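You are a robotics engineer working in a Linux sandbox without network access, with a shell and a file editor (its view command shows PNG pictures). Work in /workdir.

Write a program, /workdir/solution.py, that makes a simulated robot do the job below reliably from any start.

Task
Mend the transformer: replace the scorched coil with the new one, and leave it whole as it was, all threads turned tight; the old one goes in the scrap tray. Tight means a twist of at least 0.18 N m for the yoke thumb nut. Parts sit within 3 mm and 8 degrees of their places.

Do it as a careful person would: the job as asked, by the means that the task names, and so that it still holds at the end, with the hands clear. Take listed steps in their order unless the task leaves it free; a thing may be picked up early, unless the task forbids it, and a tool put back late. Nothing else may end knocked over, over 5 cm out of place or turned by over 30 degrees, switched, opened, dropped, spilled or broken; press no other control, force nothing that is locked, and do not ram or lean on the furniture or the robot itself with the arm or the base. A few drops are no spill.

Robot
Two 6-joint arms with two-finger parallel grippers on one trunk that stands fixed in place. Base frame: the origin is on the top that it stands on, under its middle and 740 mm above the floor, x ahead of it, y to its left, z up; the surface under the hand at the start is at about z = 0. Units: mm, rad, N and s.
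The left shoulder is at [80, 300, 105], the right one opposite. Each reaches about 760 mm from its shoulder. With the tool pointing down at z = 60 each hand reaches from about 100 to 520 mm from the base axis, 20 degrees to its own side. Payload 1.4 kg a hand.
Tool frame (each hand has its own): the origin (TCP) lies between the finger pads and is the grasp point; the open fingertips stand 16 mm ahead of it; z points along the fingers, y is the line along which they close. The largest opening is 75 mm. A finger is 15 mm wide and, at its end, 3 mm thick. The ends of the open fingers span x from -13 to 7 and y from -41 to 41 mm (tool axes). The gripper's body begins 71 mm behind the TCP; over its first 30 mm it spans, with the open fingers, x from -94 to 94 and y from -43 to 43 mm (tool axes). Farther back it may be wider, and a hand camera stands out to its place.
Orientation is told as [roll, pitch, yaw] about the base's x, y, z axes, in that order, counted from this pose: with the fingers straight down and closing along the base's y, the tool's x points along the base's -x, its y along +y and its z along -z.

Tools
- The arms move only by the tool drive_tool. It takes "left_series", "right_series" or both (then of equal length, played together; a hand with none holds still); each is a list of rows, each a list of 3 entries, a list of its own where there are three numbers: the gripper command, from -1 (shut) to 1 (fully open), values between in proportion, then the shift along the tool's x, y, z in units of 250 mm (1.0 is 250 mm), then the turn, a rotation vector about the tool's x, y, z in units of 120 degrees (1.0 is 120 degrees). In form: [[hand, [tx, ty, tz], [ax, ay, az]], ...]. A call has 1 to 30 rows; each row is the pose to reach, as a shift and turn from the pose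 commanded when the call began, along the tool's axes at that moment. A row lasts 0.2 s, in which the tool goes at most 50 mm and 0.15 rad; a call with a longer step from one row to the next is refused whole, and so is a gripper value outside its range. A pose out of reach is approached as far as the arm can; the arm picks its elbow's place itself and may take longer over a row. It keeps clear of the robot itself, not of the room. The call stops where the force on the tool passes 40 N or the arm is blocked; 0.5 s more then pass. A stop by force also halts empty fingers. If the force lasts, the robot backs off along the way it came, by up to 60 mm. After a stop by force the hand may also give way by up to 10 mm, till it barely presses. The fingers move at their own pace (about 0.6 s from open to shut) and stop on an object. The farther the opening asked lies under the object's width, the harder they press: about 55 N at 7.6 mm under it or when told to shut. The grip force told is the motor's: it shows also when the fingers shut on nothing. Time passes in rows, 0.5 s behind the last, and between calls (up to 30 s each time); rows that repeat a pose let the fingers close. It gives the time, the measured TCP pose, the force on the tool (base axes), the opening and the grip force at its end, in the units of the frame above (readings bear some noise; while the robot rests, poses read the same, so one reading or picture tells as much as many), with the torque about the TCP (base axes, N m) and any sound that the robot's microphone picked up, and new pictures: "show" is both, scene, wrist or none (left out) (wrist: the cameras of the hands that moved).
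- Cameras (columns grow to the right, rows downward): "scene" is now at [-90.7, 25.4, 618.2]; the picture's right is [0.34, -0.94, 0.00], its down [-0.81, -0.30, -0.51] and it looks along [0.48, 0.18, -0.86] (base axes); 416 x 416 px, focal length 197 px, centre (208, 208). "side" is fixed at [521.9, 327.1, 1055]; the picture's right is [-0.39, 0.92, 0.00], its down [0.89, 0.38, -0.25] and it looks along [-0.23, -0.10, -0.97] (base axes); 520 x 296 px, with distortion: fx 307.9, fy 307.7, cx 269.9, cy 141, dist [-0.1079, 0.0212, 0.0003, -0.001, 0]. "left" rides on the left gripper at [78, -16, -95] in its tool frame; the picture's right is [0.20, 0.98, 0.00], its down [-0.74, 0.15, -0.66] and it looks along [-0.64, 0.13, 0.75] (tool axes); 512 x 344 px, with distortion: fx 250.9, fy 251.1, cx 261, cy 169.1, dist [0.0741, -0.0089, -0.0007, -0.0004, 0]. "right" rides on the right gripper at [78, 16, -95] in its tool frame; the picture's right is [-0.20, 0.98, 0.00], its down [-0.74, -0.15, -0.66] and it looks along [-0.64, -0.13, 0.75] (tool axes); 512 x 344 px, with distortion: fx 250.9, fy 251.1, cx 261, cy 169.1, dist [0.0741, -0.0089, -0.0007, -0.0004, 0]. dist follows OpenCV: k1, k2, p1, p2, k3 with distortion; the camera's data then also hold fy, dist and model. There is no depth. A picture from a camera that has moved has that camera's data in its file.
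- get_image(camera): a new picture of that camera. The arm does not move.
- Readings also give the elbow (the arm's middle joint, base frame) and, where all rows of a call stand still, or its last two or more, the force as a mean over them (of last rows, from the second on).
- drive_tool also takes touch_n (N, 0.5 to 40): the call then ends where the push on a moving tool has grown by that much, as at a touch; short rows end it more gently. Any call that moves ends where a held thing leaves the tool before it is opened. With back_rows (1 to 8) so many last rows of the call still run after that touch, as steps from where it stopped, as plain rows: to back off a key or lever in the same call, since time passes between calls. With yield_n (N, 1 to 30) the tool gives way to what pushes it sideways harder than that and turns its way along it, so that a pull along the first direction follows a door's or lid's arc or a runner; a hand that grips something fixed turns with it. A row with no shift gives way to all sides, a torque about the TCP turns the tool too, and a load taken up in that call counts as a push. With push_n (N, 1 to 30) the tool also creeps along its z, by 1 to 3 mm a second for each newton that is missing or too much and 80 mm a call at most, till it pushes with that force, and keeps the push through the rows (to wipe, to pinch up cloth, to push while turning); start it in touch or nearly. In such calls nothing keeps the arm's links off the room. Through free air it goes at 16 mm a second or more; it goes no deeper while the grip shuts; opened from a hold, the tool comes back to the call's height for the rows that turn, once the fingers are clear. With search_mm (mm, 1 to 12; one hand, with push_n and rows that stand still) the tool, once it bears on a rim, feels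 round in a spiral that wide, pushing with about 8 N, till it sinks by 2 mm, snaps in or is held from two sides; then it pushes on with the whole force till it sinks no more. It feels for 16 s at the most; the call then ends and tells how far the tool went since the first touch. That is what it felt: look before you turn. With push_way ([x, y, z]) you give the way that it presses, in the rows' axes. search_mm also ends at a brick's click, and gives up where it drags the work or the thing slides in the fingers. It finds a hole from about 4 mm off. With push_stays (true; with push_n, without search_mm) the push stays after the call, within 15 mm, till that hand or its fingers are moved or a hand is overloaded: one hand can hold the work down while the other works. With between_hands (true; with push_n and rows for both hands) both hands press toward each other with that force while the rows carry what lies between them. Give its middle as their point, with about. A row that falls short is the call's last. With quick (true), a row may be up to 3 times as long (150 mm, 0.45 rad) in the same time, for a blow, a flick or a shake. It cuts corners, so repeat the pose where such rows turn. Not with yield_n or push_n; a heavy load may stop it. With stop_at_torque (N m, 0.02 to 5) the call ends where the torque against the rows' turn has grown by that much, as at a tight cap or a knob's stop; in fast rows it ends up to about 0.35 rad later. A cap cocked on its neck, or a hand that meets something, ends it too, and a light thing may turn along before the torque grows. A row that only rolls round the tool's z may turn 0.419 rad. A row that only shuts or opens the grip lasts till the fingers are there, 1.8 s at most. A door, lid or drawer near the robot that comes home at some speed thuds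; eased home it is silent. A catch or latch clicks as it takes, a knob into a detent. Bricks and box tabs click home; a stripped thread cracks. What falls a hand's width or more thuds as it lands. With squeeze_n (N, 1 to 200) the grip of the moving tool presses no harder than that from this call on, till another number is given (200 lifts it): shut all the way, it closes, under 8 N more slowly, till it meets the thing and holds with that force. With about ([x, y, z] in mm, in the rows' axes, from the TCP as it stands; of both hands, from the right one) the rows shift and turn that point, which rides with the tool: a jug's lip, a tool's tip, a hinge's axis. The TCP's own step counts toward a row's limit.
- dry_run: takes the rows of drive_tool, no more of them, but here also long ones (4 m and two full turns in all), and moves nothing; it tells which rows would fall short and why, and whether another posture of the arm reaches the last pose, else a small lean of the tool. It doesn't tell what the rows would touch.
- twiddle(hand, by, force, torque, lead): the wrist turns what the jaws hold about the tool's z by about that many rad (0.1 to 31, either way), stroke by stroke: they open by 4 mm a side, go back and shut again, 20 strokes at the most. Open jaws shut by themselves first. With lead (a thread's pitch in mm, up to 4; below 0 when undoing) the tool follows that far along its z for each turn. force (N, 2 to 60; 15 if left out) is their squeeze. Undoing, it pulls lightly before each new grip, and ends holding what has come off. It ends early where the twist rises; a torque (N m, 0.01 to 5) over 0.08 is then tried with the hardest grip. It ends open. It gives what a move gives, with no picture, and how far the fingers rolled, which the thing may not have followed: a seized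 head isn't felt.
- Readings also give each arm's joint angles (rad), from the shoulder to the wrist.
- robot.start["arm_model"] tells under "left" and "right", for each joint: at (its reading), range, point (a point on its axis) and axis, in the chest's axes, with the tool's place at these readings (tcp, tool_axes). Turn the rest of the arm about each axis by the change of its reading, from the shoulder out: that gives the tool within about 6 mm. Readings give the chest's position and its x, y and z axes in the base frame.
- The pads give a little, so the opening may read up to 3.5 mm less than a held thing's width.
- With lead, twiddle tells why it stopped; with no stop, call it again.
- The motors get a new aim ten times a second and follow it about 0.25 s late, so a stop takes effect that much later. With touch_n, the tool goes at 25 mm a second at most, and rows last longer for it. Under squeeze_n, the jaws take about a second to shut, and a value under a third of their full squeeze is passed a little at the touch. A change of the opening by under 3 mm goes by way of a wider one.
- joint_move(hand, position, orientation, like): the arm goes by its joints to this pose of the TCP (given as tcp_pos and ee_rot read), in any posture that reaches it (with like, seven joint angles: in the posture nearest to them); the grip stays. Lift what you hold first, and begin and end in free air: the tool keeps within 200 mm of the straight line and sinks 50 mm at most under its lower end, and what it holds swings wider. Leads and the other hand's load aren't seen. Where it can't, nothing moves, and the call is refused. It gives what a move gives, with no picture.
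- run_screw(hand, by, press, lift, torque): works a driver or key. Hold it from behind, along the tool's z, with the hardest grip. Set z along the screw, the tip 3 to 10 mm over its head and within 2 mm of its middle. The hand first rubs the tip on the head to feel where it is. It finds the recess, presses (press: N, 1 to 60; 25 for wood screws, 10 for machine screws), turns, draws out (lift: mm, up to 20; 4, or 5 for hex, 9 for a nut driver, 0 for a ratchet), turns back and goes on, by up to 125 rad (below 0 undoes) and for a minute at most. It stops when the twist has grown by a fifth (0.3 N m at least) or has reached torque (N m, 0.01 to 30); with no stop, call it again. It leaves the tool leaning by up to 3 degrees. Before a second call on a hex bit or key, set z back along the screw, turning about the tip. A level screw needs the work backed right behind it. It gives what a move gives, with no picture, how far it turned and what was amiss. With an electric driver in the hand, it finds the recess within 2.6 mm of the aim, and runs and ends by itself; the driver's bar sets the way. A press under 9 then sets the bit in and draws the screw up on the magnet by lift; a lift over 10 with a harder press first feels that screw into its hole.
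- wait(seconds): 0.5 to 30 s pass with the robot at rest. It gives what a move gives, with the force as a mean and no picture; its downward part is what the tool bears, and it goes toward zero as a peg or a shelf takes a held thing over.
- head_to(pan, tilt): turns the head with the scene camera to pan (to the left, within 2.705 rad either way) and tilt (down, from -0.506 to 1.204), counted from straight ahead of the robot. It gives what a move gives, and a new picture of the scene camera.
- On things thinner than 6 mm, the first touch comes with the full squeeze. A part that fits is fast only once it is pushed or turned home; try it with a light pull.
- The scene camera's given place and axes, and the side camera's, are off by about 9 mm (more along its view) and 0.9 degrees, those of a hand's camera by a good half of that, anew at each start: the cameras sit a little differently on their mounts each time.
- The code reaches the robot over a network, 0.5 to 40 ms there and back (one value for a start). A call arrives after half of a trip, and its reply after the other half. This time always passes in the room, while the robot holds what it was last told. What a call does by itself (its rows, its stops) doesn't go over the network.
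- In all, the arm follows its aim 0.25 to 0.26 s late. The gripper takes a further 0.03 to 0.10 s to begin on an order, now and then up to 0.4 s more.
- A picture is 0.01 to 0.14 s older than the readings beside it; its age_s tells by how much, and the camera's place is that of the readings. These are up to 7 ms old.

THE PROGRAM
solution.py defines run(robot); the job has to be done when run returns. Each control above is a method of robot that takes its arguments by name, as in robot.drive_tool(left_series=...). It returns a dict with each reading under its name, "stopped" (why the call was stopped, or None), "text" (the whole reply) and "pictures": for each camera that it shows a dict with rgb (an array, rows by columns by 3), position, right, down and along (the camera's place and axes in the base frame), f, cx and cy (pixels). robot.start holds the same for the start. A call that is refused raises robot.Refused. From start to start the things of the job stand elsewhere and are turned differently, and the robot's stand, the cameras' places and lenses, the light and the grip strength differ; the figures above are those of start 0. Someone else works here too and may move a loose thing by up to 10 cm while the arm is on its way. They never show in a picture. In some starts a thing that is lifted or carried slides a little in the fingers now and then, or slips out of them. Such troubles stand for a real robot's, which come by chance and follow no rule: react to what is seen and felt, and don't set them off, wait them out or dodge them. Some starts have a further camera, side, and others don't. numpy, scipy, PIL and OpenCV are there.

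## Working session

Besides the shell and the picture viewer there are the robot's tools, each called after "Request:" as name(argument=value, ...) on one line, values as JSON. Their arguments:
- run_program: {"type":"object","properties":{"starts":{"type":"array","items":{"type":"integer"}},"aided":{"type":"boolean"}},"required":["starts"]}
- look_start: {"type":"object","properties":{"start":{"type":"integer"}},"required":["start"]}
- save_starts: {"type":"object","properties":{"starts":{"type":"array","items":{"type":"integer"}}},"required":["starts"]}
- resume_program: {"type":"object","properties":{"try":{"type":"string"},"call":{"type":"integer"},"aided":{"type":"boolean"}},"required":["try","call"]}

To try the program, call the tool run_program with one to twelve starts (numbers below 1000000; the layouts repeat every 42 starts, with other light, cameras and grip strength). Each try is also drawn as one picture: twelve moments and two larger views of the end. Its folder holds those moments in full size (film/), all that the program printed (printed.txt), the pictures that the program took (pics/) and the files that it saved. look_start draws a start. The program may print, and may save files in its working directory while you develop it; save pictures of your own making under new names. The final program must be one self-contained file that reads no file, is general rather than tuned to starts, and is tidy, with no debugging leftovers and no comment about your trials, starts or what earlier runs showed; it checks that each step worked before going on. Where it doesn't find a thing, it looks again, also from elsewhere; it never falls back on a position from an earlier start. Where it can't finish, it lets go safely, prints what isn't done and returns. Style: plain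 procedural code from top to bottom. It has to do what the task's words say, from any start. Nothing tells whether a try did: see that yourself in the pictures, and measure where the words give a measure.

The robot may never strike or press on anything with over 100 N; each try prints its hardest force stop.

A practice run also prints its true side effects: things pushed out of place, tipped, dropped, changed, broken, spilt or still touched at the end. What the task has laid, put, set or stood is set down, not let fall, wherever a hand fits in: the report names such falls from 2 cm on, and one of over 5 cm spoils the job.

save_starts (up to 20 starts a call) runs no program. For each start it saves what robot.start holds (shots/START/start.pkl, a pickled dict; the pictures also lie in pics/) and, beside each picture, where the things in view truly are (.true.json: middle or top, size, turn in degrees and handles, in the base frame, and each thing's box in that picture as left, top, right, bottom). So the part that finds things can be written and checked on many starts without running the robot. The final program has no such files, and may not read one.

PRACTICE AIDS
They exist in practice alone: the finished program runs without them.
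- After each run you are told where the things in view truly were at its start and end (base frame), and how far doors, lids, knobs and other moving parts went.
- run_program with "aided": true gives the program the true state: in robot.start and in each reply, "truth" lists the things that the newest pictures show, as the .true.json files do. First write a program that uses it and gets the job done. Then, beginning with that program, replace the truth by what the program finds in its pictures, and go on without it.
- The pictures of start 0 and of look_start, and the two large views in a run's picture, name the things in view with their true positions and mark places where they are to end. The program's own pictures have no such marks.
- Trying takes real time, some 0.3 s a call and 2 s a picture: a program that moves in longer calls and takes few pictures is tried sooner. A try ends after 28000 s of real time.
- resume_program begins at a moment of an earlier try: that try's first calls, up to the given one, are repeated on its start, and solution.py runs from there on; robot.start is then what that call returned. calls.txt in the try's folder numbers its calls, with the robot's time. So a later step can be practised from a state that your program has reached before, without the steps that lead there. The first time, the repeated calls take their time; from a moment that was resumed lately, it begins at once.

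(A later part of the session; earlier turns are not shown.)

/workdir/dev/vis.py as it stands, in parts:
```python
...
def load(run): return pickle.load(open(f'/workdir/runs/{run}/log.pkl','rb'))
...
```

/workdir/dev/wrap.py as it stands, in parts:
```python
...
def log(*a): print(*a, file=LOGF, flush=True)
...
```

```bash
cd /workdir && cat runs/020_start3/printed.txt runs/020_start7/printed.txt | head -20; grep -v "^#\|   spot" runs/020_start3/log.txt | cut -c1-200
```

```text
STEP survey ()
fingers [0.98 0.97 0.91 0.87 0.82] [4.6 3.3 7.4 | -0.1 0.1 -0.3]
pick out transformer left [0.04 0.   0.6  0.57 0.64] (235.0 127.4 5.5 | yaw -125.6 lean 1.1)
pick out transformer left [0.75] (226.2 137.3 -1.2 | yaw -125.5 lean 0.6)
  watch transformer 0.96 (225.1 136.2 -0.4 | yaw -125.9 lean 0.3) [ -0.04   0.25  10.33   2.95 -14.89  -4.92]
  watch transformer 0.99 (226.6 135.6 1.3 | yaw -126.0 lean 0.6) [ -0.06  -0.79  10.57   2.24 -16.02  -6.78]
  watch transformer 0.99 (223.7 134.8 -0.2 | yaw -124.5 lean 0.7) [  0.04   0.76   9.4   -0.23 -17.77  13.01]
pick out tray left [0.84 0.48 0.   0.68 0.   0.83 0.83 0.84] (450.9 213.5 -6.5 | yaw 41.3 lean 0.9)
pick out new coil left [0.   0.   0.04 0.01 0.68 0.7  0.65 0.69] (202.8 -59.4 -1.7 | yaw 39.7 lean 0.4)
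CHECKPOINT 20 next step 1
real 87
STEP bring ('first nut', 'bench')
strokes [ 0.  -0.8  2.9] radius 265
  watch transformer 0.92 (225.0 133.1 0.1 | yaw -124.1 lean 1.0) [  0.16  -2.61  11.53  -1.17 -15.89  23.71]
  watch transformer 0.95 (225.5 135.0 0.2 | yaw -123.2 lean 0.8) [  0.36  -2.77  11.88  -1.59 -13.76  34.87]
  watch transformer 0.92 (225.4 134.4 -0.0 | yaw -123.1 lean 0.8) [  0.55  -1.08  10.51  -2.06 -12.83  36.38]
  watch transformer 0.93 (226.4 137.0 0.8 | yaw -123.1 lean 1.0) [  0.6   -0.69  10.39  -1.94 -12.07  37.48]
  watch transformer 0.93 (226.0 136.7 1.1 | yaw -123.3 lean 1.0) [  0.76  -2.22  11.25  -3.11 -13.55  36.62]
  watch transformer 0.93 (226.0 136.1 1.2 | yaw -123.2 lean 0.8) [  0.78  -3.36  11.69  -4.19 -15.02  35.87]
  pull 8.3
free place first nut 0.15 (264.9 345.7 0.0 | yaw -153.4 lean 0.0)
  load 0.93 slid [-0.3 0.1 -1.9 | -0.0 -0.6 0.0]
set down first nut (264.9 346.0 -2.4 | yaw -153.4 lean 0.1) -2.5
  watch first nut 0.93 (265.1 347.1 -3.4 | yaw -153.6 lean 0.2) [  0.9   -4.14  12.12  -5.03 -16.07  35.1 ]
CHECKPOINT 63 next step 2
real 283
STEP bring ('second nut', 'bench')
strokes [ 0.   -0.11  3.59] radius 233
  watch transformer 0.94 (224.0 132.6 -1.1 | yaw -123.7 lean 0.7) [  0.9   -4.14  12.12  -5.03 -16.07  35.1 ]
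  watch transformer 0.91 (225.3 132.7 -0.8 | yaw -123.5 lean 0.8) [  0.51  -2.95  10.36  -5.83 -15.11  33.84]
  watch transformer 0.91 (225.6 132.6 -0.8 | yaw -123.5 lean 0.7) [  0.53  -3.63  10.1   -6.32 -14.22  32.94]
  watch transformer 0.92 (226.2 134.9 -3.6 | yaw -123.4 lean 0.9) [  0.52  -4.14   9.64  -6.68 -13.37  32.4 ]
  watch transformer 0.95 (226.4 134.5 -3.2 | yaw -123.7 lean 0.9) [  0.46  -3.07   7.06  -6.82 -15.12  30.36]
  watch transformer 0.96 (226.8 134.1 -2.9 | yaw -123.7 lean 0.9) [  0.42  -2.79   5.6   -6.86 -16.52  29.19]
  pull 7.7
free place second nut 0.21 (329.3 407.5 0.0 | yaw 175.8 lean 0.0)
  load 0.97 slid [0.1 0.2 -0.9 | -0.0 -0.9 0.0]
set down second nut (329.9 407.7 -1.6 | yaw 175.8 lean 0.3) -1.7
  watch second nut 0.93 (329.4 408.2 -1.4 | yaw 175.7 lean 0.1) [  0.42  -2.72   4.55  -6.82 -17.74  28.06]
CHECKPOINT 106 next step 3
real 461
STEP bring ('yoke', 'bench')
grasp yoke bench 0.21 yaw 0.0 tilt 0.0
  watch transformer 0.94 (227.0 129.9 1.8 | yaw -124.0 lean 0.5) [  0.42  -2.72   4.55  -6.82 -17.74  28.06]
  watch transformer 0.96 (226.9 130.8 0.9 | yaw -123.7 lean 0.5) [ -0.05  -2.64   5.91  -6.74 -17.64  29.33]
  watch transformer 0.94 (226.5 130.9 0.7 | yaw -123.6 lean 0.5) [ -0.08  -2.47   6.62  -6.86 -17.37  29.76]
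free place yoke 1.04 (386.8 345.9 0.0 | yaw 39.5 lean 0.0)
  load 0.85 slid [-0.5 0.2 2.1 | -0.2 -0.9 -0.5]
set down yoke (388.6 346.8 -1.4 | yaw 39.5 lean 0.5) -1.4
  watch yoke 0.91 (388.4 349.1 -0.9 | yaw 39.9 lean 1.0) [ -0.25  -2.46   7.33  -7.06 -16.89  29.83]
CHECKPOINT 125 next step 4
real 511
STEP bring ('old coil', 'tray')
grasp old coil tray 0.59 yaw 0.0 tilt 0.0
  watch transformer 0.98 (226.2 130.5 1.4 | yaw -124.0 lean 0.8) [ -0.25  -2.46   7.33  -7.06 -16.89  29.83]
  watch transformer 0.97 (226.3 130.8 1.0 | yaw -123.9 lean 0.7) [ -0.52  -2.18   7.99  -7.15 -16.44  30.01]
  watch transformer 0.93 (225.9 130.7 0.8 | yaw -123.9 lean 0.6) [ -0.72  -1.54   8.55  -7.49 -16.13  29.95]
  watch tray 0.82 (458.0 213.6 -3.0 | yaw 42.9 lean 0.5) [ -1.15  -1.11   9.19  -7.79 -15.84  29.6 ]
  load 0.65 slid [0.5 0.1 -0.1 | -0.0 0.4 -0.1]
     on thing [-6.2 8.6 144.1 | -8.1 -5.9 -1.5]
set down old coil (449.6 216.1 2.2 | yaw 42.8 lean 0.3) 1.2
  watch old coil 0.73 (449.4 218.3 3.2 | yaw 43.0 lean 0.6) [ -1.15  -1.11   9.19  -7.79 -15.84  29.6 ]
CHECKPOINT 143 next step 5
real 570
STEP bring ('new coil', 'transformer')
grasp new coil transformer 2.22 yaw 3.14 tilt 0.0
  watch new coil 0.83 (206.3 -63.0 3.4 | yaw 40.6 lean 0.4) [ -1.15  -1.11   9.19  -7.79 -15.84  29.6 ]
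  watch new coil 0.74 (205.6 -62.4 4.0 | yaw 40.9 lean 0.4) [ -1.15  -1.11   9.19  -7.79 -15.84  29.6 ]
  watch new coil 0.75 (204.8 -62.6 4.2 | yaw 41.0 lean 0.5) [ -1.15  -1.11   9.19  -7.79 -15.84  29.6 ]
  watch transformer 0.99 (227.0 133.8 0.6 | yaw -123.5 lean 0.4) [ -1.15  -1.11   9.19  -7.79 -15.84  29.6 ]
  load 0.68 slid [0.6 0.0 -0.2 | 0.0 -0.3 -0.2]
     on thing [41.7 -1.2 134.1 | 1.3 -0.1 0.1]
  watch transformer 1.0 (226.7 133.4 -0.5 | yaw -123.6 lean 0.5) [ -1.04  -1.35   9.45  -8.3  -16.23  29.63]
  load 0.6 slid [0.7 0.0 -0.4 | 0.0 -0.2 -0.1]
     on thing [37.2 -0.4 90.5 | -0.4 0.1 -0.0]
  watch transformer 0.99 (225.9 132.3 -0.1 | yaw -123.9 lean 0.5) [ -0.99  -1.6    9.4   -8.67 -16.42  29.85]
  load 0.65 slid [0.7 -0.0 -0.4 | 0.1 -0.2 -0.2]
     on thing [37.1 0.0 85.7 | -0.3 0.1 0.1]
  watch transformer 0.99 (226.0 131.9 -0.4 | yaw -123.9 lean 0.3) [ -1.15  -1.68   9.23  -9.01 -16.21  30.26]
  load 0.63 slid [0.7 -0.0 -0.5 | 0.1 -0.1 -0.2]
     on thing [38.4 0.5 78.8 | 0.1 -0.1 0.2]
FEEL 0
  watch transformer 1.0 (226.1 132.3 -0.2 | yaw -123.8 lean 0.2) [ -1.34  -1.75   8.94  -9.13 -15.97  30.54]
  load 0.64 slid [0.7 0.0 -0.4 | 0.0 -0.2 -0.2]
     on thing [39.4 -0.3 74.9 | -0.2 -0.3 -0.1]
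  watch transformer 0.91 (226.3 132.1 -0.2 | yaw -123.7 lean 0.3) [ -1.47  -1.79   8.72  -9.37 -15.84  30.75]
  load 0.92 slid [0.8 -0.1 -0.4 | -0.0 -0.4 -0.1]
     on thing [39.0 0.4 33.4 | -0.2 -0.3 0.2]
  watch transformer 0.84 (226.5 132.5 0.1 | yaw -123.7 lean 0.3) [ -1.64  -1.8    8.44  -9.4  -16.    30.68]
  on seat new coil 0.93 [0.3 0.5 0.7 | 0.0 -0.1 0.4]
CHECKPOINT 170 next step 6
real 665
STEP bring ('yoke', 'transformer')
grasp yoke transformer 0.12 yaw 0.0 tilt 0.0
  watch yoke 0.96 (389.2 350.0 -0.8 | yaw 39.7 lean 0.2) [ -1.66  -1.86   8.4   -9.64 -16.11  30.66]
  watch yoke 0.82 (388.8 347.4 -0.9 | yaw 39.9 lean 0.2) [ -1.66  -1.86   8.4   -9.64 -16.11  30.66]
  watch yoke 0.61 (388.7 347.2 -1.0 | yaw 40.0 lean 0.1) [ -1.66  -1.86   8.4   -9.64 -16.11  30.66]
  watch transformer 0.99 (227.0 132.2 1.7 | yaw -123.8 lean 0.2) [ -1.66  -1.86   8.4   -9.64 -16.11  30.66]
  load 0.83 slid [-0.2 0.0 0.1 | -0.1 -0.4 0.1]
     on thing [4.4 -0.7 127.7 | -1.5 -0.3 -0.1]
  watch transformer 1.0 (228.3 132.4 0.9 | yaw -123.5 lean 0.3) [ -1.66  -1.86   8.4   -9.64 -16.11  30.66]
  load 0.87 slid [-0.7 0.0 1.3 | -0.1 -0.8 -0.0]
     on thing [3.5 -1.2 101.4 | -1.1 -0.8 0.1]
  watch transformer 1.0 (227.8 131.7 0.9 | yaw -123.7 lean 0.4) [ -1.66  -1.86   8.4   -9.64 -16.11  30.66]
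  load 0.84 slid [-0.8 0.0 1.2 | -0.1 -0.8 -0.0]
     on thing [1.9 -1.3 97.6 | -0.7 -0.3 0.0]
  watch transformer 1.0 (227.8 132.2 1.1 | yaw -123.6 lean 0.2) [ -1.66  -1.86   8.4   -9.64 -16.11  30.66]
  load 0.78 slid [-0.6 -0.1 1.1 | -0.1 -0.7 -0.1]
     on thing [1.0 -1.0 85.4 | -0.4 -0.2 -0.1]
  watch transformer 0.99 (228.0 131.4 0.7 | yaw -123.5 lean 0.3) [ -1.66  -1.86   8.4   -9.64 -16.11  30.66]
  load 0.79 slid [-0.7 0.0 1.4 | -0.1 -1.1 -0.1]
     on thing [1.3 -0.9 78.6 | -0.1 -0.7 -0.1]
  watch transformer 0.79 (226.8 130.9 1.0 | yaw -123.8 lean 0.4) [ -1.66  -1.86   8.4   -9.64 -16.11  30.66]
  on seat yoke 0.7 [0.8 -0.6 0.1 | 0.5 -0.6 0.0]
CHECKPOINT 193 next step 7
real 726
STEP screw_down ('first nut',)
grasp first nut transformer 1.21 yaw 3.14 tilt 0.0
  watch first nut 0.87 (267.4 350.3 -3.7 | yaw -154.4 lean 0.4) [ -1.9   -1.72   8.99  -9.57 -15.97  31.  ]
  watch first nut 0.94 (266.7 348.8 -3.4 | yaw -154.3 lean 0.0) [ -1.9   -1.72   8.99  -9.57 -15.97  31.  ]
  watch first nut 0.99 (266.6 346.9 -2.5 | yaw -154.3 lean 0.1) [ -1.9   -1.72   8.99  -9.57 -15.97  31.  ]
  watch transformer 0.96 (227.5 132.7 1.6 | yaw -123.8 lean 0.4) [ -1.9   -1.72   8.99  -9.57 -15.97  31.  ]
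  load 0.81 slid [0.1 0.1 -0.2 | -0.0 -0.3 -0.0]
     on thing [90.8 -0.5 135.1 | -0.7 0.0 -0.0]
  watch transformer 0.94 (228.0 133.0 1.3 | yaw -123.6 lean 0.4) [ -1.8   -1.     8.83  -9.81 -16.38  30.87]
  load 0.73 slid [0.1 0.1 -0.2 | -0.0 -0.2 -0.0]
     on thing [88.5 0.2 126.6 | -0.2 -0.3 -0.1]
  watch transformer 0.94 (227.0 132.2 0.9 | yaw -123.9 lean 0.4) [ -1.44  -0.35   8.74  -9.98 -16.86  30.79]
  load 0.75 slid [0.0 0.1 -0.1 | -0.0 -0.2 -0.0]
     on thing [87.9 1.1 121.1 | -0.1 0.1 0.3]
  watch transformer 0.9 (226.9 132.2 0.7 | yaw -123.9 lean 0.4) [ -1.49   0.23   8.69 -10.12 -16.94  30.77]
  load 0.93 slid [0.1 0.0 -0.1 | -0.0 -0.7 0.0]
     on thing [88.3 0.3 108.8 | 0.3 0.2 -0.3]
  watch transformer 0.88 (227.2 132.5 0.5 | yaw -123.7 lean 0.3) [ -1.49   0.54   8.7  -10.29 -16.97  30.77]
  load 0.95 slid [0.2 0.1 -0.1 | -0.0 -0.7 -0.0]
     on thing [88.5 0.5 107.1 | 0.5 0.0 -0.3]
  watch transformer 0.88 (226.9 132.2 0.4 | yaw -123.7 lean 0.5) [ -1.25   0.77   8.76 -10.41 -17.07  30.75]
  on seat first nut 0.95 [1.0 0.6 4.5 | -0.1 0.3 0.0]
strokes [ 0.  -0.8  2.9] radius 268
  watch transformer 0.86 (228.3 133.6 0.2 | yaw -123.6 lean 0.4) [ -1.19   1.23   8.61 -10.38 -17.12  30.67]
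  watch transformer 0.84 (227.4 132.7 -0.1 | yaw -123.9 lean 0.4) [ -0.85   1.13   8.62 -10.47 -17.72  30.62]
  watch transformer 0.88 (226.8 132.2 1.2 | yaw -123.8 lean 0.6) [ -1.16   0.7    8.56 -10.5  -18.35  30.48]
  watch transformer 0.71 (225.3 128.7 -1.6 | yaw -123.9 lean 0.7) [ -1.62   0.72   8.52 -10.56 -18.91  30.17]
  on seat first nut 1.0 [-0.3 0.0 3.8 | -0.2 -0.3 -0.0]
  watch transformer 0.83 (225.5 130.2 -0.3 | yaw -123.9 lean 1.2) [ -2.11   0.25   9.72 -10.03 -18.6   31.05]
  on seat first nut 0.97 [0.7 0.8 0.4 | -0.0 0.1 0.0]
  watch transformer 0.98 (226.4 132.5 0.7 | yaw -123.4 lean 0.3) [ -2.42   0.66  10.41  -9.68 -18.25  30.8 ]
  on seat first nut 0.97 [-0.2 0.2 0.6 | 0.0 -0.1 0.0]
  watch transformer 0.86 (226.7 133.7 1.0 | yaw -123.5 lean 0.6) [ -2.11   1.18  10.35  -9.69 -18.17  30.69]
TIGHT [0.   0.24 0.28 0.33 0.38]
CHECKPOINT 256 next step 8
real 945
STEP screw_down ('second nut',)
grasp second nut transformer 0.02 yaw -2.62 tilt 0.0
  watch second nut 0.97 (327.2 408.7 -1.4 | yaw 177.7 lean 0.2) [ -2.08   1.28  10.22  -9.89 -18.73  30.56]
  watch second nut 0.91 (328.3 406.9 -3.5 | yaw 177.6 lean 0.1) [ -2.08   1.28  10.22  -9.89 -18.73  30.56]
  watch second nut 1.0 (328.0 406.2 -2.9 | yaw 177.7 lean 0.0) [ -2.08   1.28  10.22  -9.89 -18.73  30.56]
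  watch transformer 0.87 (225.9 133.3 -4.4 | yaw -123.7 lean 0.6) [ -2.08   1.28  10.22  -9.89 -18.73  30.56]
  load 0.93 slid [-0.0 0.2 -0.2 | -0.0 -0.3 -0.0]
     on thing [-87.1 0.9 141.4 | 0.1 0.1 0.1]
  watch transformer 0.86 (226.8 133.9 -3.9 | yaw -123.7 lean 0.5) [ -2.38   1.75   8.92 -10.08 -19.    29.88]
  load 0.92 slid [-0.1 0.1 -0.2 | -0.0 -0.2 -0.0]
     on thing [-86.6 0.3 126.9 | 0.0 -0.1 -0.1]
  watch transformer 0.88 (226.9 133.7 -3.8 | yaw -123.8 lean 0.4) [ -2.33   1.17   8.58  -9.99 -19.61  28.74]
  load 0.94 slid [-0.0 0.2 -0.2 | -0.0 -0.4 -0.0]
     on thing [-87.5 -0.2 121.4 | -0.0 0.2 -0.1]
  watch transformer 0.87 (226.5 133.3 -2.9 | yaw -123.8 lean 0.4) [ -2.23   0.53   8.33  -9.87 -20.16  27.73]
  load 0.97 slid [0.2 0.1 -0.2 | -0.0 -1.1 -0.0]
     on thing [-88.3 1.0 108.3 | -0.2 0.5 0.2]
  watch transformer 0.87 (226.5 133.1 -2.7 | yaw -123.9 lean 0.3) [ -2.19   0.04   7.97  -9.85 -20.66  27.2 ]
  load 0.97 slid [0.2 0.0 -0.2 | -0.1 -1.0 -0.0]
     on thing [-88.3 1.0 108.3 | -0.0 0.3 0.2]
  watch transformer 0.8 (226.2 132.6 -2.8 | yaw -124.1 lean 0.4) [ -2.15  -0.38   7.67  -9.84 -21.07  26.79]
  on seat second nut 1.0 [0.1 1.0 5.8 | -0.2 -0.0 0.1]
strokes [ 0.  -0.1  3.6] radius 235
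  watch transformer 0.89 (226.6 133.4 -3.5 | yaw -124.0 lean 0.6) [ -2.28  -0.57   7.28  -9.85 -21.24  26.45]
  watch transformer 0.85 (226.6 133.0 -3.1 | yaw -124.1 lean 0.6) [ -2.51  -1.05   6.71  -9.69 -21.87  26.06]
  watch transformer 0.91 (225.5 133.3 -2.5 | yaw -124.9 lean 0.6) [ -2.77  -1.5    6.06  -9.49 -22.52  25.7 ]
  watch transformer 0.98 (225.7 129.3 0.5 | yaw -124.1 lean 0.7) [ -3.18  -1.98   5.48  -9.37 -22.99  26.01]
  on seat second nut 0.93 [0.0 0.2 3.0 | -0.0 -0.1 0.0]
  watch transformer 0.99 (225.4 129.0 0.8 | yaw -123.9 lean 1.0) [ -3.51  -2.46   6.04  -9.22 -22.06  26.34]
  on seat second nut 0.97 [0.1 0.2 1.0 | -0.0 -0.0 0.0]
  watch transformer 0.95 (227.3 130.4 1.4 | yaw -123.8 lean 0.8) [ -3.64  -3.02   6.45  -9.02 -20.76  26.69]
  on seat second nut 0.94 [0.3 0.1 -0.4 | -0.0 0.1 0.0]
  watch transformer 0.84 (226.2 133.3 -2.6 | yaw -124.0 lean 0.1) [ -3.01  -2.51   6.59  -8.71 -19.89  27.12]
TIGHT [0.   0.2  0.28 0.31 0.29 0.31 0.38 0.41]
CHECKPOINT 325 next step 9
real 1250
```

View /workdir/runs/020_start3/film.png

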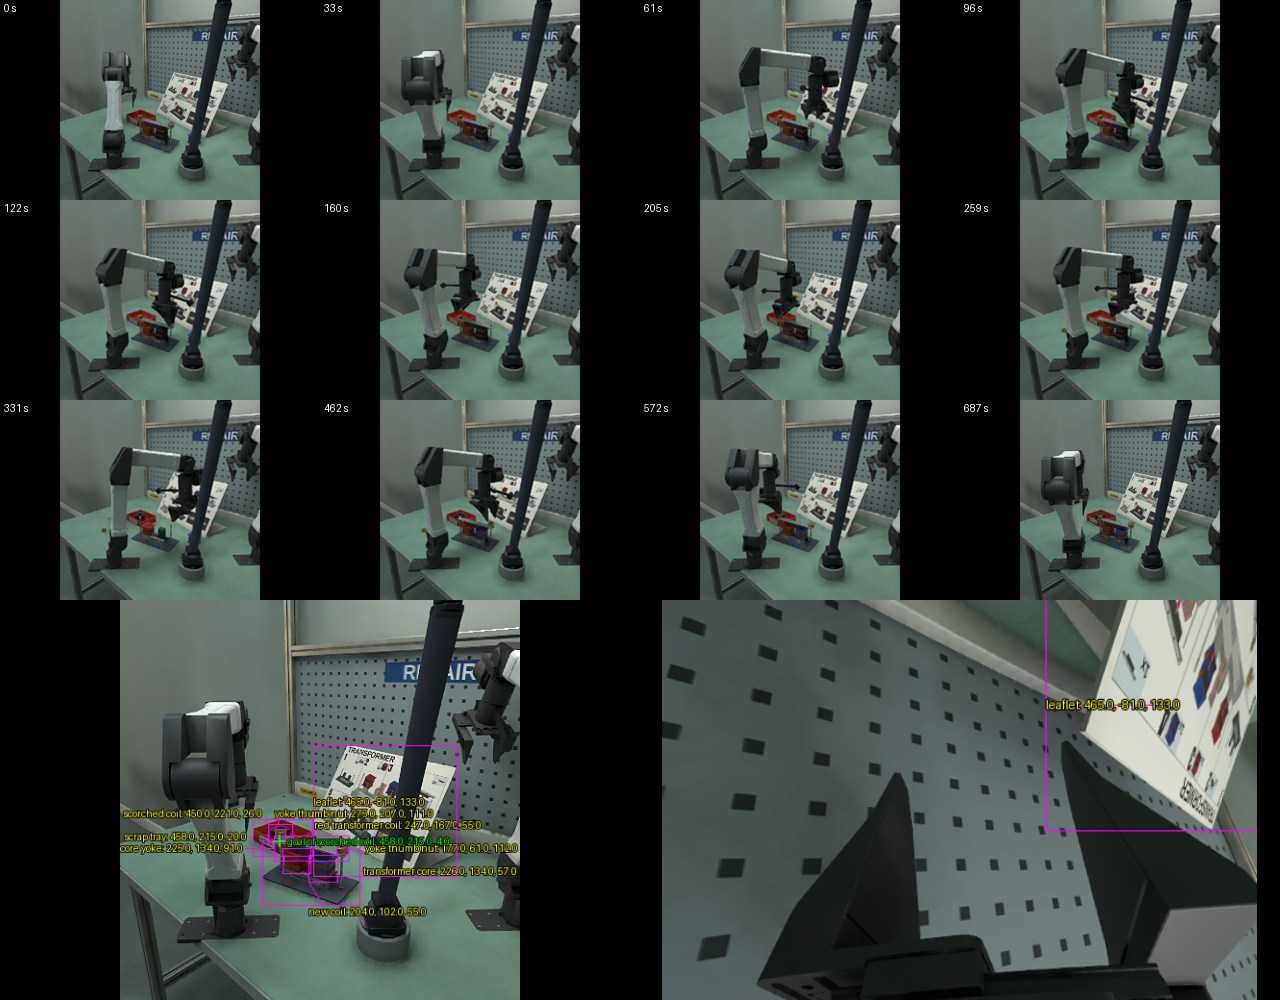

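```bash
cd /workdir && grep -v "^#\|   spot" runs/020_start7/log.txt | grep -v "^  watch" | cut -c1-160; python3 - <<'E'
import pickle
for s in (3,7):
    L=pickle.load(open(f'runs/020_start{s}/log.pkl','rb'))
    for t in L[-1]['r']['truth']: print({k:v for k,v in t.items() if k not in('box','boxes')})
E
```

```text
STEP survey ()
fingers [0.98 0.99 0.95 0.96 0.9 ] [0.9 4.6 -0.4 | 0.1 0.0 0.2]
pick out transformer left [0.   0.   0.6  0.56 0.6 ] (305.7 78.6 16.9 | yaw -167.7 lean 4.1)
pick out transformer left [0.7] (289.6 94.0 -1.9 | yaw -167.7 lean 0.9)
pick out tray left [0.85 0.84 0.   0.   0.07 0.   0.1  0.1 ] (538.1 376.5 -6.8 | yaw 77.2 lean 0.7)
pick out new coil left [0.   0.   0.03 0.7  0.03 0.86 0.   0.7 ] (326.0 -151.3 -1.2 | yaw 104.9 lean 0.4)
CHECKPOINT 20 next step 1
real 86
STEP bring ('first nut', 'bench')
strokes [0.   0.09 3.79] radius 262
  pull 8.9
free place first nut 0.11 (266.8 262.5 0.0 | yaw 132.3 lean 0.0)
  load 0.94 slid [0.1 0.3 -0.5 | -0.1 0.0 0.0]
set down first nut (267.8 262.3 -3.1 | yaw 132.4 lean 0.2) -3.2
CHECKPOINT 63 next step 2
real 285
STEP bring ('second nut', 'bench')
strokes [0.   0.57 4.27] radius 361
  pull 10.4
free place second nut 0.18 (260.8 362.2 0.0 | yaw 132.7 lean 0.0)
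  load 0.83 slid [-0.7 0.2 -2.7 | -0.0 -0.1 0.0]
set down second nut (258.9 362.2 -1.7 | yaw 132.6 lean 0.1) -1.8
CHECKPOINT 106 next step 3
real 473
STEP bring ('yoke', 'bench')
grasp yoke bench 0.33 yaw 3.14 tilt 0.0
free place yoke 0.54 (347.4 340.6 0.0 | yaw 96.3 lean 0.0)
  load 0.74 slid [-0.6 0.1 -0.2 | -0.2 -1.0 0.2]
set down yoke (345.5 340.1 0.6 | yaw 96.3 lean 0.5) 0.6
CHECKPOINT 124 next step 4
real 521
STEP bring ('old coil', 'tray')
grasp old coil tray 1.64 yaw 3.14 tilt 0.0
  load 0.63 slid [1.5 0.3 -0.3 | -0.1 0.0 0.1]
     on thing [14.2 -2.7 140.3 | 11.7 -22.6 -177.3]
set down old coil (522.2 359.6 5.6 | yaw 135.6 lean 1.1) 1.7
CHECKPOINT 142 next step 5
real 587
STEP bring ('new coil', 'transformer')
fingers [0.97 0.98 0.96 0.87 0.84] [-3.7 1.2 -3.5 | 0.1 -0.1 0.1]
pick out new coil right [0.   0.63 0.49 0.   0.7 ] (326.6 -157.0 9.9 | yaw 100.1 lean 1.6)
grasp new coil bench 5.44 yaw -1.57 tilt 0.7
free place new coil 0.7 (187.3 -47.4 0.0 | yaw -175.2 lean 0.0)
  load 0.7 slid [-0.0 0.1 -0.1 | -0.3 -0.1 0.1]
set down new coil (186.9 -48.6 -0.4 | yaw -175.8 lean 0.3) -0.5
grasp new coil transformer 0.11 yaw 1.57 tilt 0.0
  load 0.68 slid [-0.1 0.1 -0.4 | -0.0 0.4 0.2]
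     on thing [45.8 -0.3 130.6 | 0.5 -2.5 -89.9]
  load 0.62 slid [-0.1 0.1 -0.4 | 0.1 0.5 0.1]
     on thing [38.8 -1.9 88.8 | 0.2 -1.2 -90.3]
  load 0.6 slid [-0.1 0.1 -0.4 | 0.1 0.5 0.1]
     on thing [39.5 -1.1 84.4 | 0.2 -0.7 -89.9]
  load 0.61 slid [-0.1 0.2 -0.4 | 0.1 0.5 0.1]
     on thing [39.2 -0.5 73.9 | 0.1 -0.4 -89.9]
  load 0.86 slid [0.3 0.0 -0.8 | -0.0 0.8 0.1]
     on thing [37.8 0.3 34.0 | -0.2 0.2 -89.9]
  on seat new coil 0.94 [-0.9 0.4 0.4 | 0.2 0.4 -0.0]
CHECKPOINT 198 next step 6
real 741
STEP bring ('yoke', 'transformer')
grasp yoke transformer 0.77 yaw 3.14 tilt 0.0
  load 0.58 slid [-0.2 0.0 -3.9 | 0.0 -1.3 -0.1]
     on thing [-5.4 -0.2 132.3 | -1.0 2.4 0.1]
  load 0.4 slid [-0.3 -0.4 -4.4 | 0.2 -0.0 -0.2]
     on thing [-1.2 0.1 104.6 | -0.6 0.7 -0.3]
  load 0.5 slid [-0.1 -0.0 -1.4 | 0.0 0.4 0.2]
     on thing [-0.0 -0.1 98.5 | -0.4 -1.5 -0.4]
  load 0.48 slid [-0.0 0.0 -1.2 | 0.0 0.9 0.1]
     on thing [-0.7 0.7 95.6 | 0.2 -0.1 0.2]
FEEL 0
  load 0.42 slid [-0.0 0.1 -0.9 | -0.0 0.6 0.1]
     on thing [0.0 1.4 96.0 | 0.2 -0.5 0.3]
FEEL 1
  load 0.47 slid [0.0 0.1 -1.1 | 0.0 0.7 0.1]
     on thing [-1.6 0.5 95.8 | 0.3 -0.4 0.2]
FEEL 2
  load 0.49 slid [-0.0 0.1 -1.1 | 0.0 0.7 0.0]
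     on thing [-1.3 0.0 95.7 | 0.2 -0.4 0.1]
FEEL 3
  load 0.41 slid [-0.0 0.1 -1.0 | -0.0 0.5 0.1]
     on thing [-1.5 -0.4 95.6 | 0.4 -0.6 0.1]
  load 0.41 slid [-0.3 -0.3 -4.2 | 0.1 -0.9 -0.1]
     on thing [0.1 0.0 102.0 | -0.4 -0.4 0.0]
  load 0.41 slid [0.0 0.1 -0.9 | 0.0 0.5 0.1]
     on thing [0.4 0.2 98.0 | -0.5 -0.5 0.1]
  load 0.53 slid [-0.2 -0.0 -1.4 | -0.0 -0.1 0.3]
     on thing [1.3 0.3 95.6 | 0.1 0.6 -0.2]
FEEL 0
  load 0.52 slid [-0.2 -0.1 -1.5 | -0.0 -0.0 0.3]
     on thing [3.4 -1.0 90.0 | -0.4 -0.3 -0.4]
  load 0.41 slid [-0.3 -0.0 -3.7 | -0.0 -1.3 0.0]
     on thing [-0.4 0.7 106.9 | 0.1 -0.0 -0.1]
  load 0.31 slid [-0.1 0.0 -1.9 | 0.1 0.4 -0.1]
     on thing [-0.2 0.1 101.1 | -0.2 0.0 0.2]
  load 0.45 slid [-0.0 0.1 -0.8 | -0.0 0.2 0.1]
     on thing [0.6 -0.4 95.4 | 0.5 -0.2 0.5]
FEEL 0
  load 0.46 slid [-0.0 0.1 -1.0 | -0.0 0.3 0.1]
     on thing [0.7 -0.7 95.7 | 0.4 -0.3 0.2]
FEEL 1
  load 0.55 slid [-0.2 -0.1 -1.5 | -0.0 -0.3 0.3]
     on thing [3.1 -0.4 91.0 | -0.1 -0.2 -0.1]
  load 0.57 slid [-0.2 -0.3 -2.0 | 0.1 -0.8 0.1]
     on thing [2.4 -0.1 80.9 | -0.1 0.3 0.1]
  on seat yoke 0.74 [-1.3 -0.2 1.5 | 0.2 -0.4 0.5]
CHECKPOINT 249 next step 7
real 978
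STEP screw_down ('first nut',)
grasp first nut transformer 0.05 yaw -2.62 tilt 0.0
  load 0.76 slid [-0.2 0.3 -0.7 | -0.1 0.3 -0.0]
     on thing [88.5 2.2 140.9 | -0.3 -0.0 0.1]
  load 0.76 slid [-0.1 0.3 -0.7 | -0.1 -0.1 -0.0]
     on thing [89.6 0.6 124.6 | -0.8 0.1 -0.4]
  load 0.77 slid [0.0 0.2 -0.8 | -0.1 0.0 -0.0]
     on thing [88.2 0.5 119.6 | -0.3 -0.2 -0.3]
  load 0.97 slid [0.3 0.2 -0.8 | -0.1 -0.6 -0.0]
     on thing [87.5 0.2 107.7 | -0.1 0.7 0.5]
  load 0.96 slid [0.4 0.2 -0.9 | -0.1 -0.7 -0.0]
     on thing [87.6 0.2 107.6 | 0.3 0.5 0.5]
  on seat first nut 0.94 [-0.1 0.5 4.6 | -0.2 -0.1 0.0]
strokes [0.   0.11 3.81] radius 256
  on seat first nut 1.0 [0.7 -0.0 2.9 | 0.0 0.2 0.0]
  on seat first nut 0.9 [0.6 -0.0 0.6 | 0.1 0.2 -0.0]
  on seat first nut 0.92 [0.0 0.1 1.2 | 0.0 0.0 -0.0]
TIGHT [0.   0.22 0.29 0.35 0.43]
CHECKPOINT 312 next step 8
real 1192
STEP screw_down ('second nut',)
grasp second nut transformer 0.91 yaw -2.09 tilt 0.0
  load 0.85 slid [0.2 0.4 -0.6 | -0.1 -0.2 -0.0]
     on thing [-87.1 -0.7 139.3 | 0.4 -0.4 0.6]
  load 0.85 slid [0.3 0.3 -0.7 | -0.1 -0.2 -0.0]
     on thing [-88.4 0.4 125.1 | -0.1 0.0 -0.3]
  load 0.88 slid [0.3 0.3 -0.6 | -0.1 -0.4 -0.0]
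     on thing [-88.3 -0.1 117.0 | -0.5 -0.2 0.0]
  load 0.97 slid [0.3 0.3 -0.6 | -0.1 -0.4 -0.0]
     on thing [-88.9 0.1 109.9 | -0.3 0.0 -0.0]
  load 0.96 slid [0.5 0.2 -0.7 | -0.1 -0.7 -0.0]
     on thing [-88.7 -0.5 106.3 | -0.7 0.4 -0.0]
  on seat second nut 0.94 [-0.1 0.7 4.6 | -0.1 0.0 -0.0]
strokes [0.   0.58 4.28] radius 361
  on seat second nut 0.99 [0.6 0.0 2.9 | -0.0 0.0 0.0]
  on seat second nut 0.99 [0.6 0.1 0.7 | -0.0 0.1 0.0]
  on seat second nut 0.99 [-0.4 0.2 0.5 | -0.0 -0.1 0.0]
TIGHT [0.   0.24 0.23 0.26 0.28 0.28 0.32 0.41]
CHECKPOINT 378 next step 9
real 1419
{'name': 'transformer core', 'centre': [226.0, 134.0, 57.0], 'size': [220.0, 110.0, 114.0], 'yaw': -124.0, 'tilt': 0, 'foot_top_z': [0.0, 114.0]}
{'name': 'red transformer coil', 'centre': [247.0, 167.0, 55.0], 'size': [50.0, 50.0, 44.0], 'yaw': -124.0, 'tilt': 0, 'foot_top_z': [33.0, 77.0]}
{'name': 'new coil', 'centre': [204.0, 102.0, 55.0], 'size': [50.0, 50.0, 44.0], 'yaw': -34.0, 'tilt': 0, 'foot_top_z': [33.0, 77.0]}
{'name': 'core yoke', 'centre': [225.0, 134.0, 91.0], 'size': [200.0, 28.0, 24.0], 'yaw': -124.0, 'tilt': 0, 'foot_top_z': [79.0, 104.0]}
{'name': 'yoke thumb nut', 'centre': [275.0, 207.0, 111.0], 'size': [26.0, 26.0, 16.0], 'yaw': -85.0, 'tilt': 0, 'foot_top_z': [103.0, 119.0]}
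{'name': 'yoke thumb nut', 'centre': [177.0, 61.0, 112.0], 'size': [26.0, 26.0, 16.0], 'yaw': 85.0, 'tilt': 0, 'foot_top_z': [104.0, 120.0]}
{'name': 'scorched coil', 'centre': [450.0, 221.0, 26.0], 'size': [50.0, 50.0, 44.0], 'yaw': 43.0, 'tilt': 0, 'foot_top_z': [4.0, 48.0]}
{'name': 'scrap tray', 'top': [458.0, 215.0, 4.0], 'size': [140.0, 110.0], 'yaw': -138.0}
{'name': 'scrap tray', 'centre': [458.0, 215.0, 20.0], 'size': [150.0, 120.0, 40.0], 'yaw': -138.0, 'tilt': 0, 'foot_top_z': [0.0, 40.0]}
{'name': 'leaflet', 'centre': [465.0, -81.0, 133.0], 'size': [420.0, 193.0, 265.0], 'yaw': -145.0, 'tilt': 0, 'foot_top_z': [0.0, 265.0]}
{'name': 'transformer core', 'centre': [294.0, 94.0, 57.0], 'size': [220.0, 110.0, 114.0], 'yaw': -171.0, 'tilt': 0, 'foot_top_z': [0.0, 114.0]}
{'name': 'red transformer coil', 'centre': [333.0, 101.0, 55.0], 'size': [50.0, 50.0, 44.0], 'yaw': -171.0, 'tilt': 0, 'foot_top_z': [33.0, 77.0]}
{'name': 'new coil', 'centre': [256.0, 87.0, 55.0], 'size': [50.0, 50.0, 44.0], 'yaw': -81.0, 'tilt': 0, 'foot_top_z': [33.0, 77.0]}
{'name': 'core yoke', 'centre': [295.0, 95.0, 92.0], 'size': [200.0, 28.0, 24.0], 'yaw': -170.0, 'tilt': 0, 'foot_top_z': [80.0, 104.0]}
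{'name': 'yoke thumb nut', 'centre': [381.0, 108.0, 112.0], 'size': [26.0, 26.0, 16.0], 'yaw': 47.0, 'tilt': 0, 'foot_top_z': [104.0, 120.0]}
{'name': 'yoke thumb nut', 'centre': [208.0, 80.0, 112.0], 'size': [26.0, 26.0, 16.0], 'yaw': 49.0, 'tilt': 0, 'foot_top_z': [104.0, 120.0]}
{'name': 'scorched coil', 'centre': [543.0, 348.0, 26.0], 'size': [50.0, 50.0, 44.0], 'yaw': 143.0, 'tilt': 0, 'foot_top_z': [4.0, 48.0]}
{'name': 'scrap tray', 'top': [540.0, 347.0, 4.0], 'size': [140.0, 110.0], 'yaw': -106.0}
{'name': 'marker pen', 'centre': [191.0, -417.0, 9.0], 'size': [135.0, 20.0, 18.0], 'yaw': -155.0, 'tilt': 0, 'foot_top_z': [0.0, 18.0]}
{'name': 'scrap tray', 'centre': [540.0, 347.0, 20.0], 'size': [150.0, 120.0, 40.0], 'yaw': -106.0, 'tilt': 0, 'foot_top_z': [0.0, 40.0]}
```

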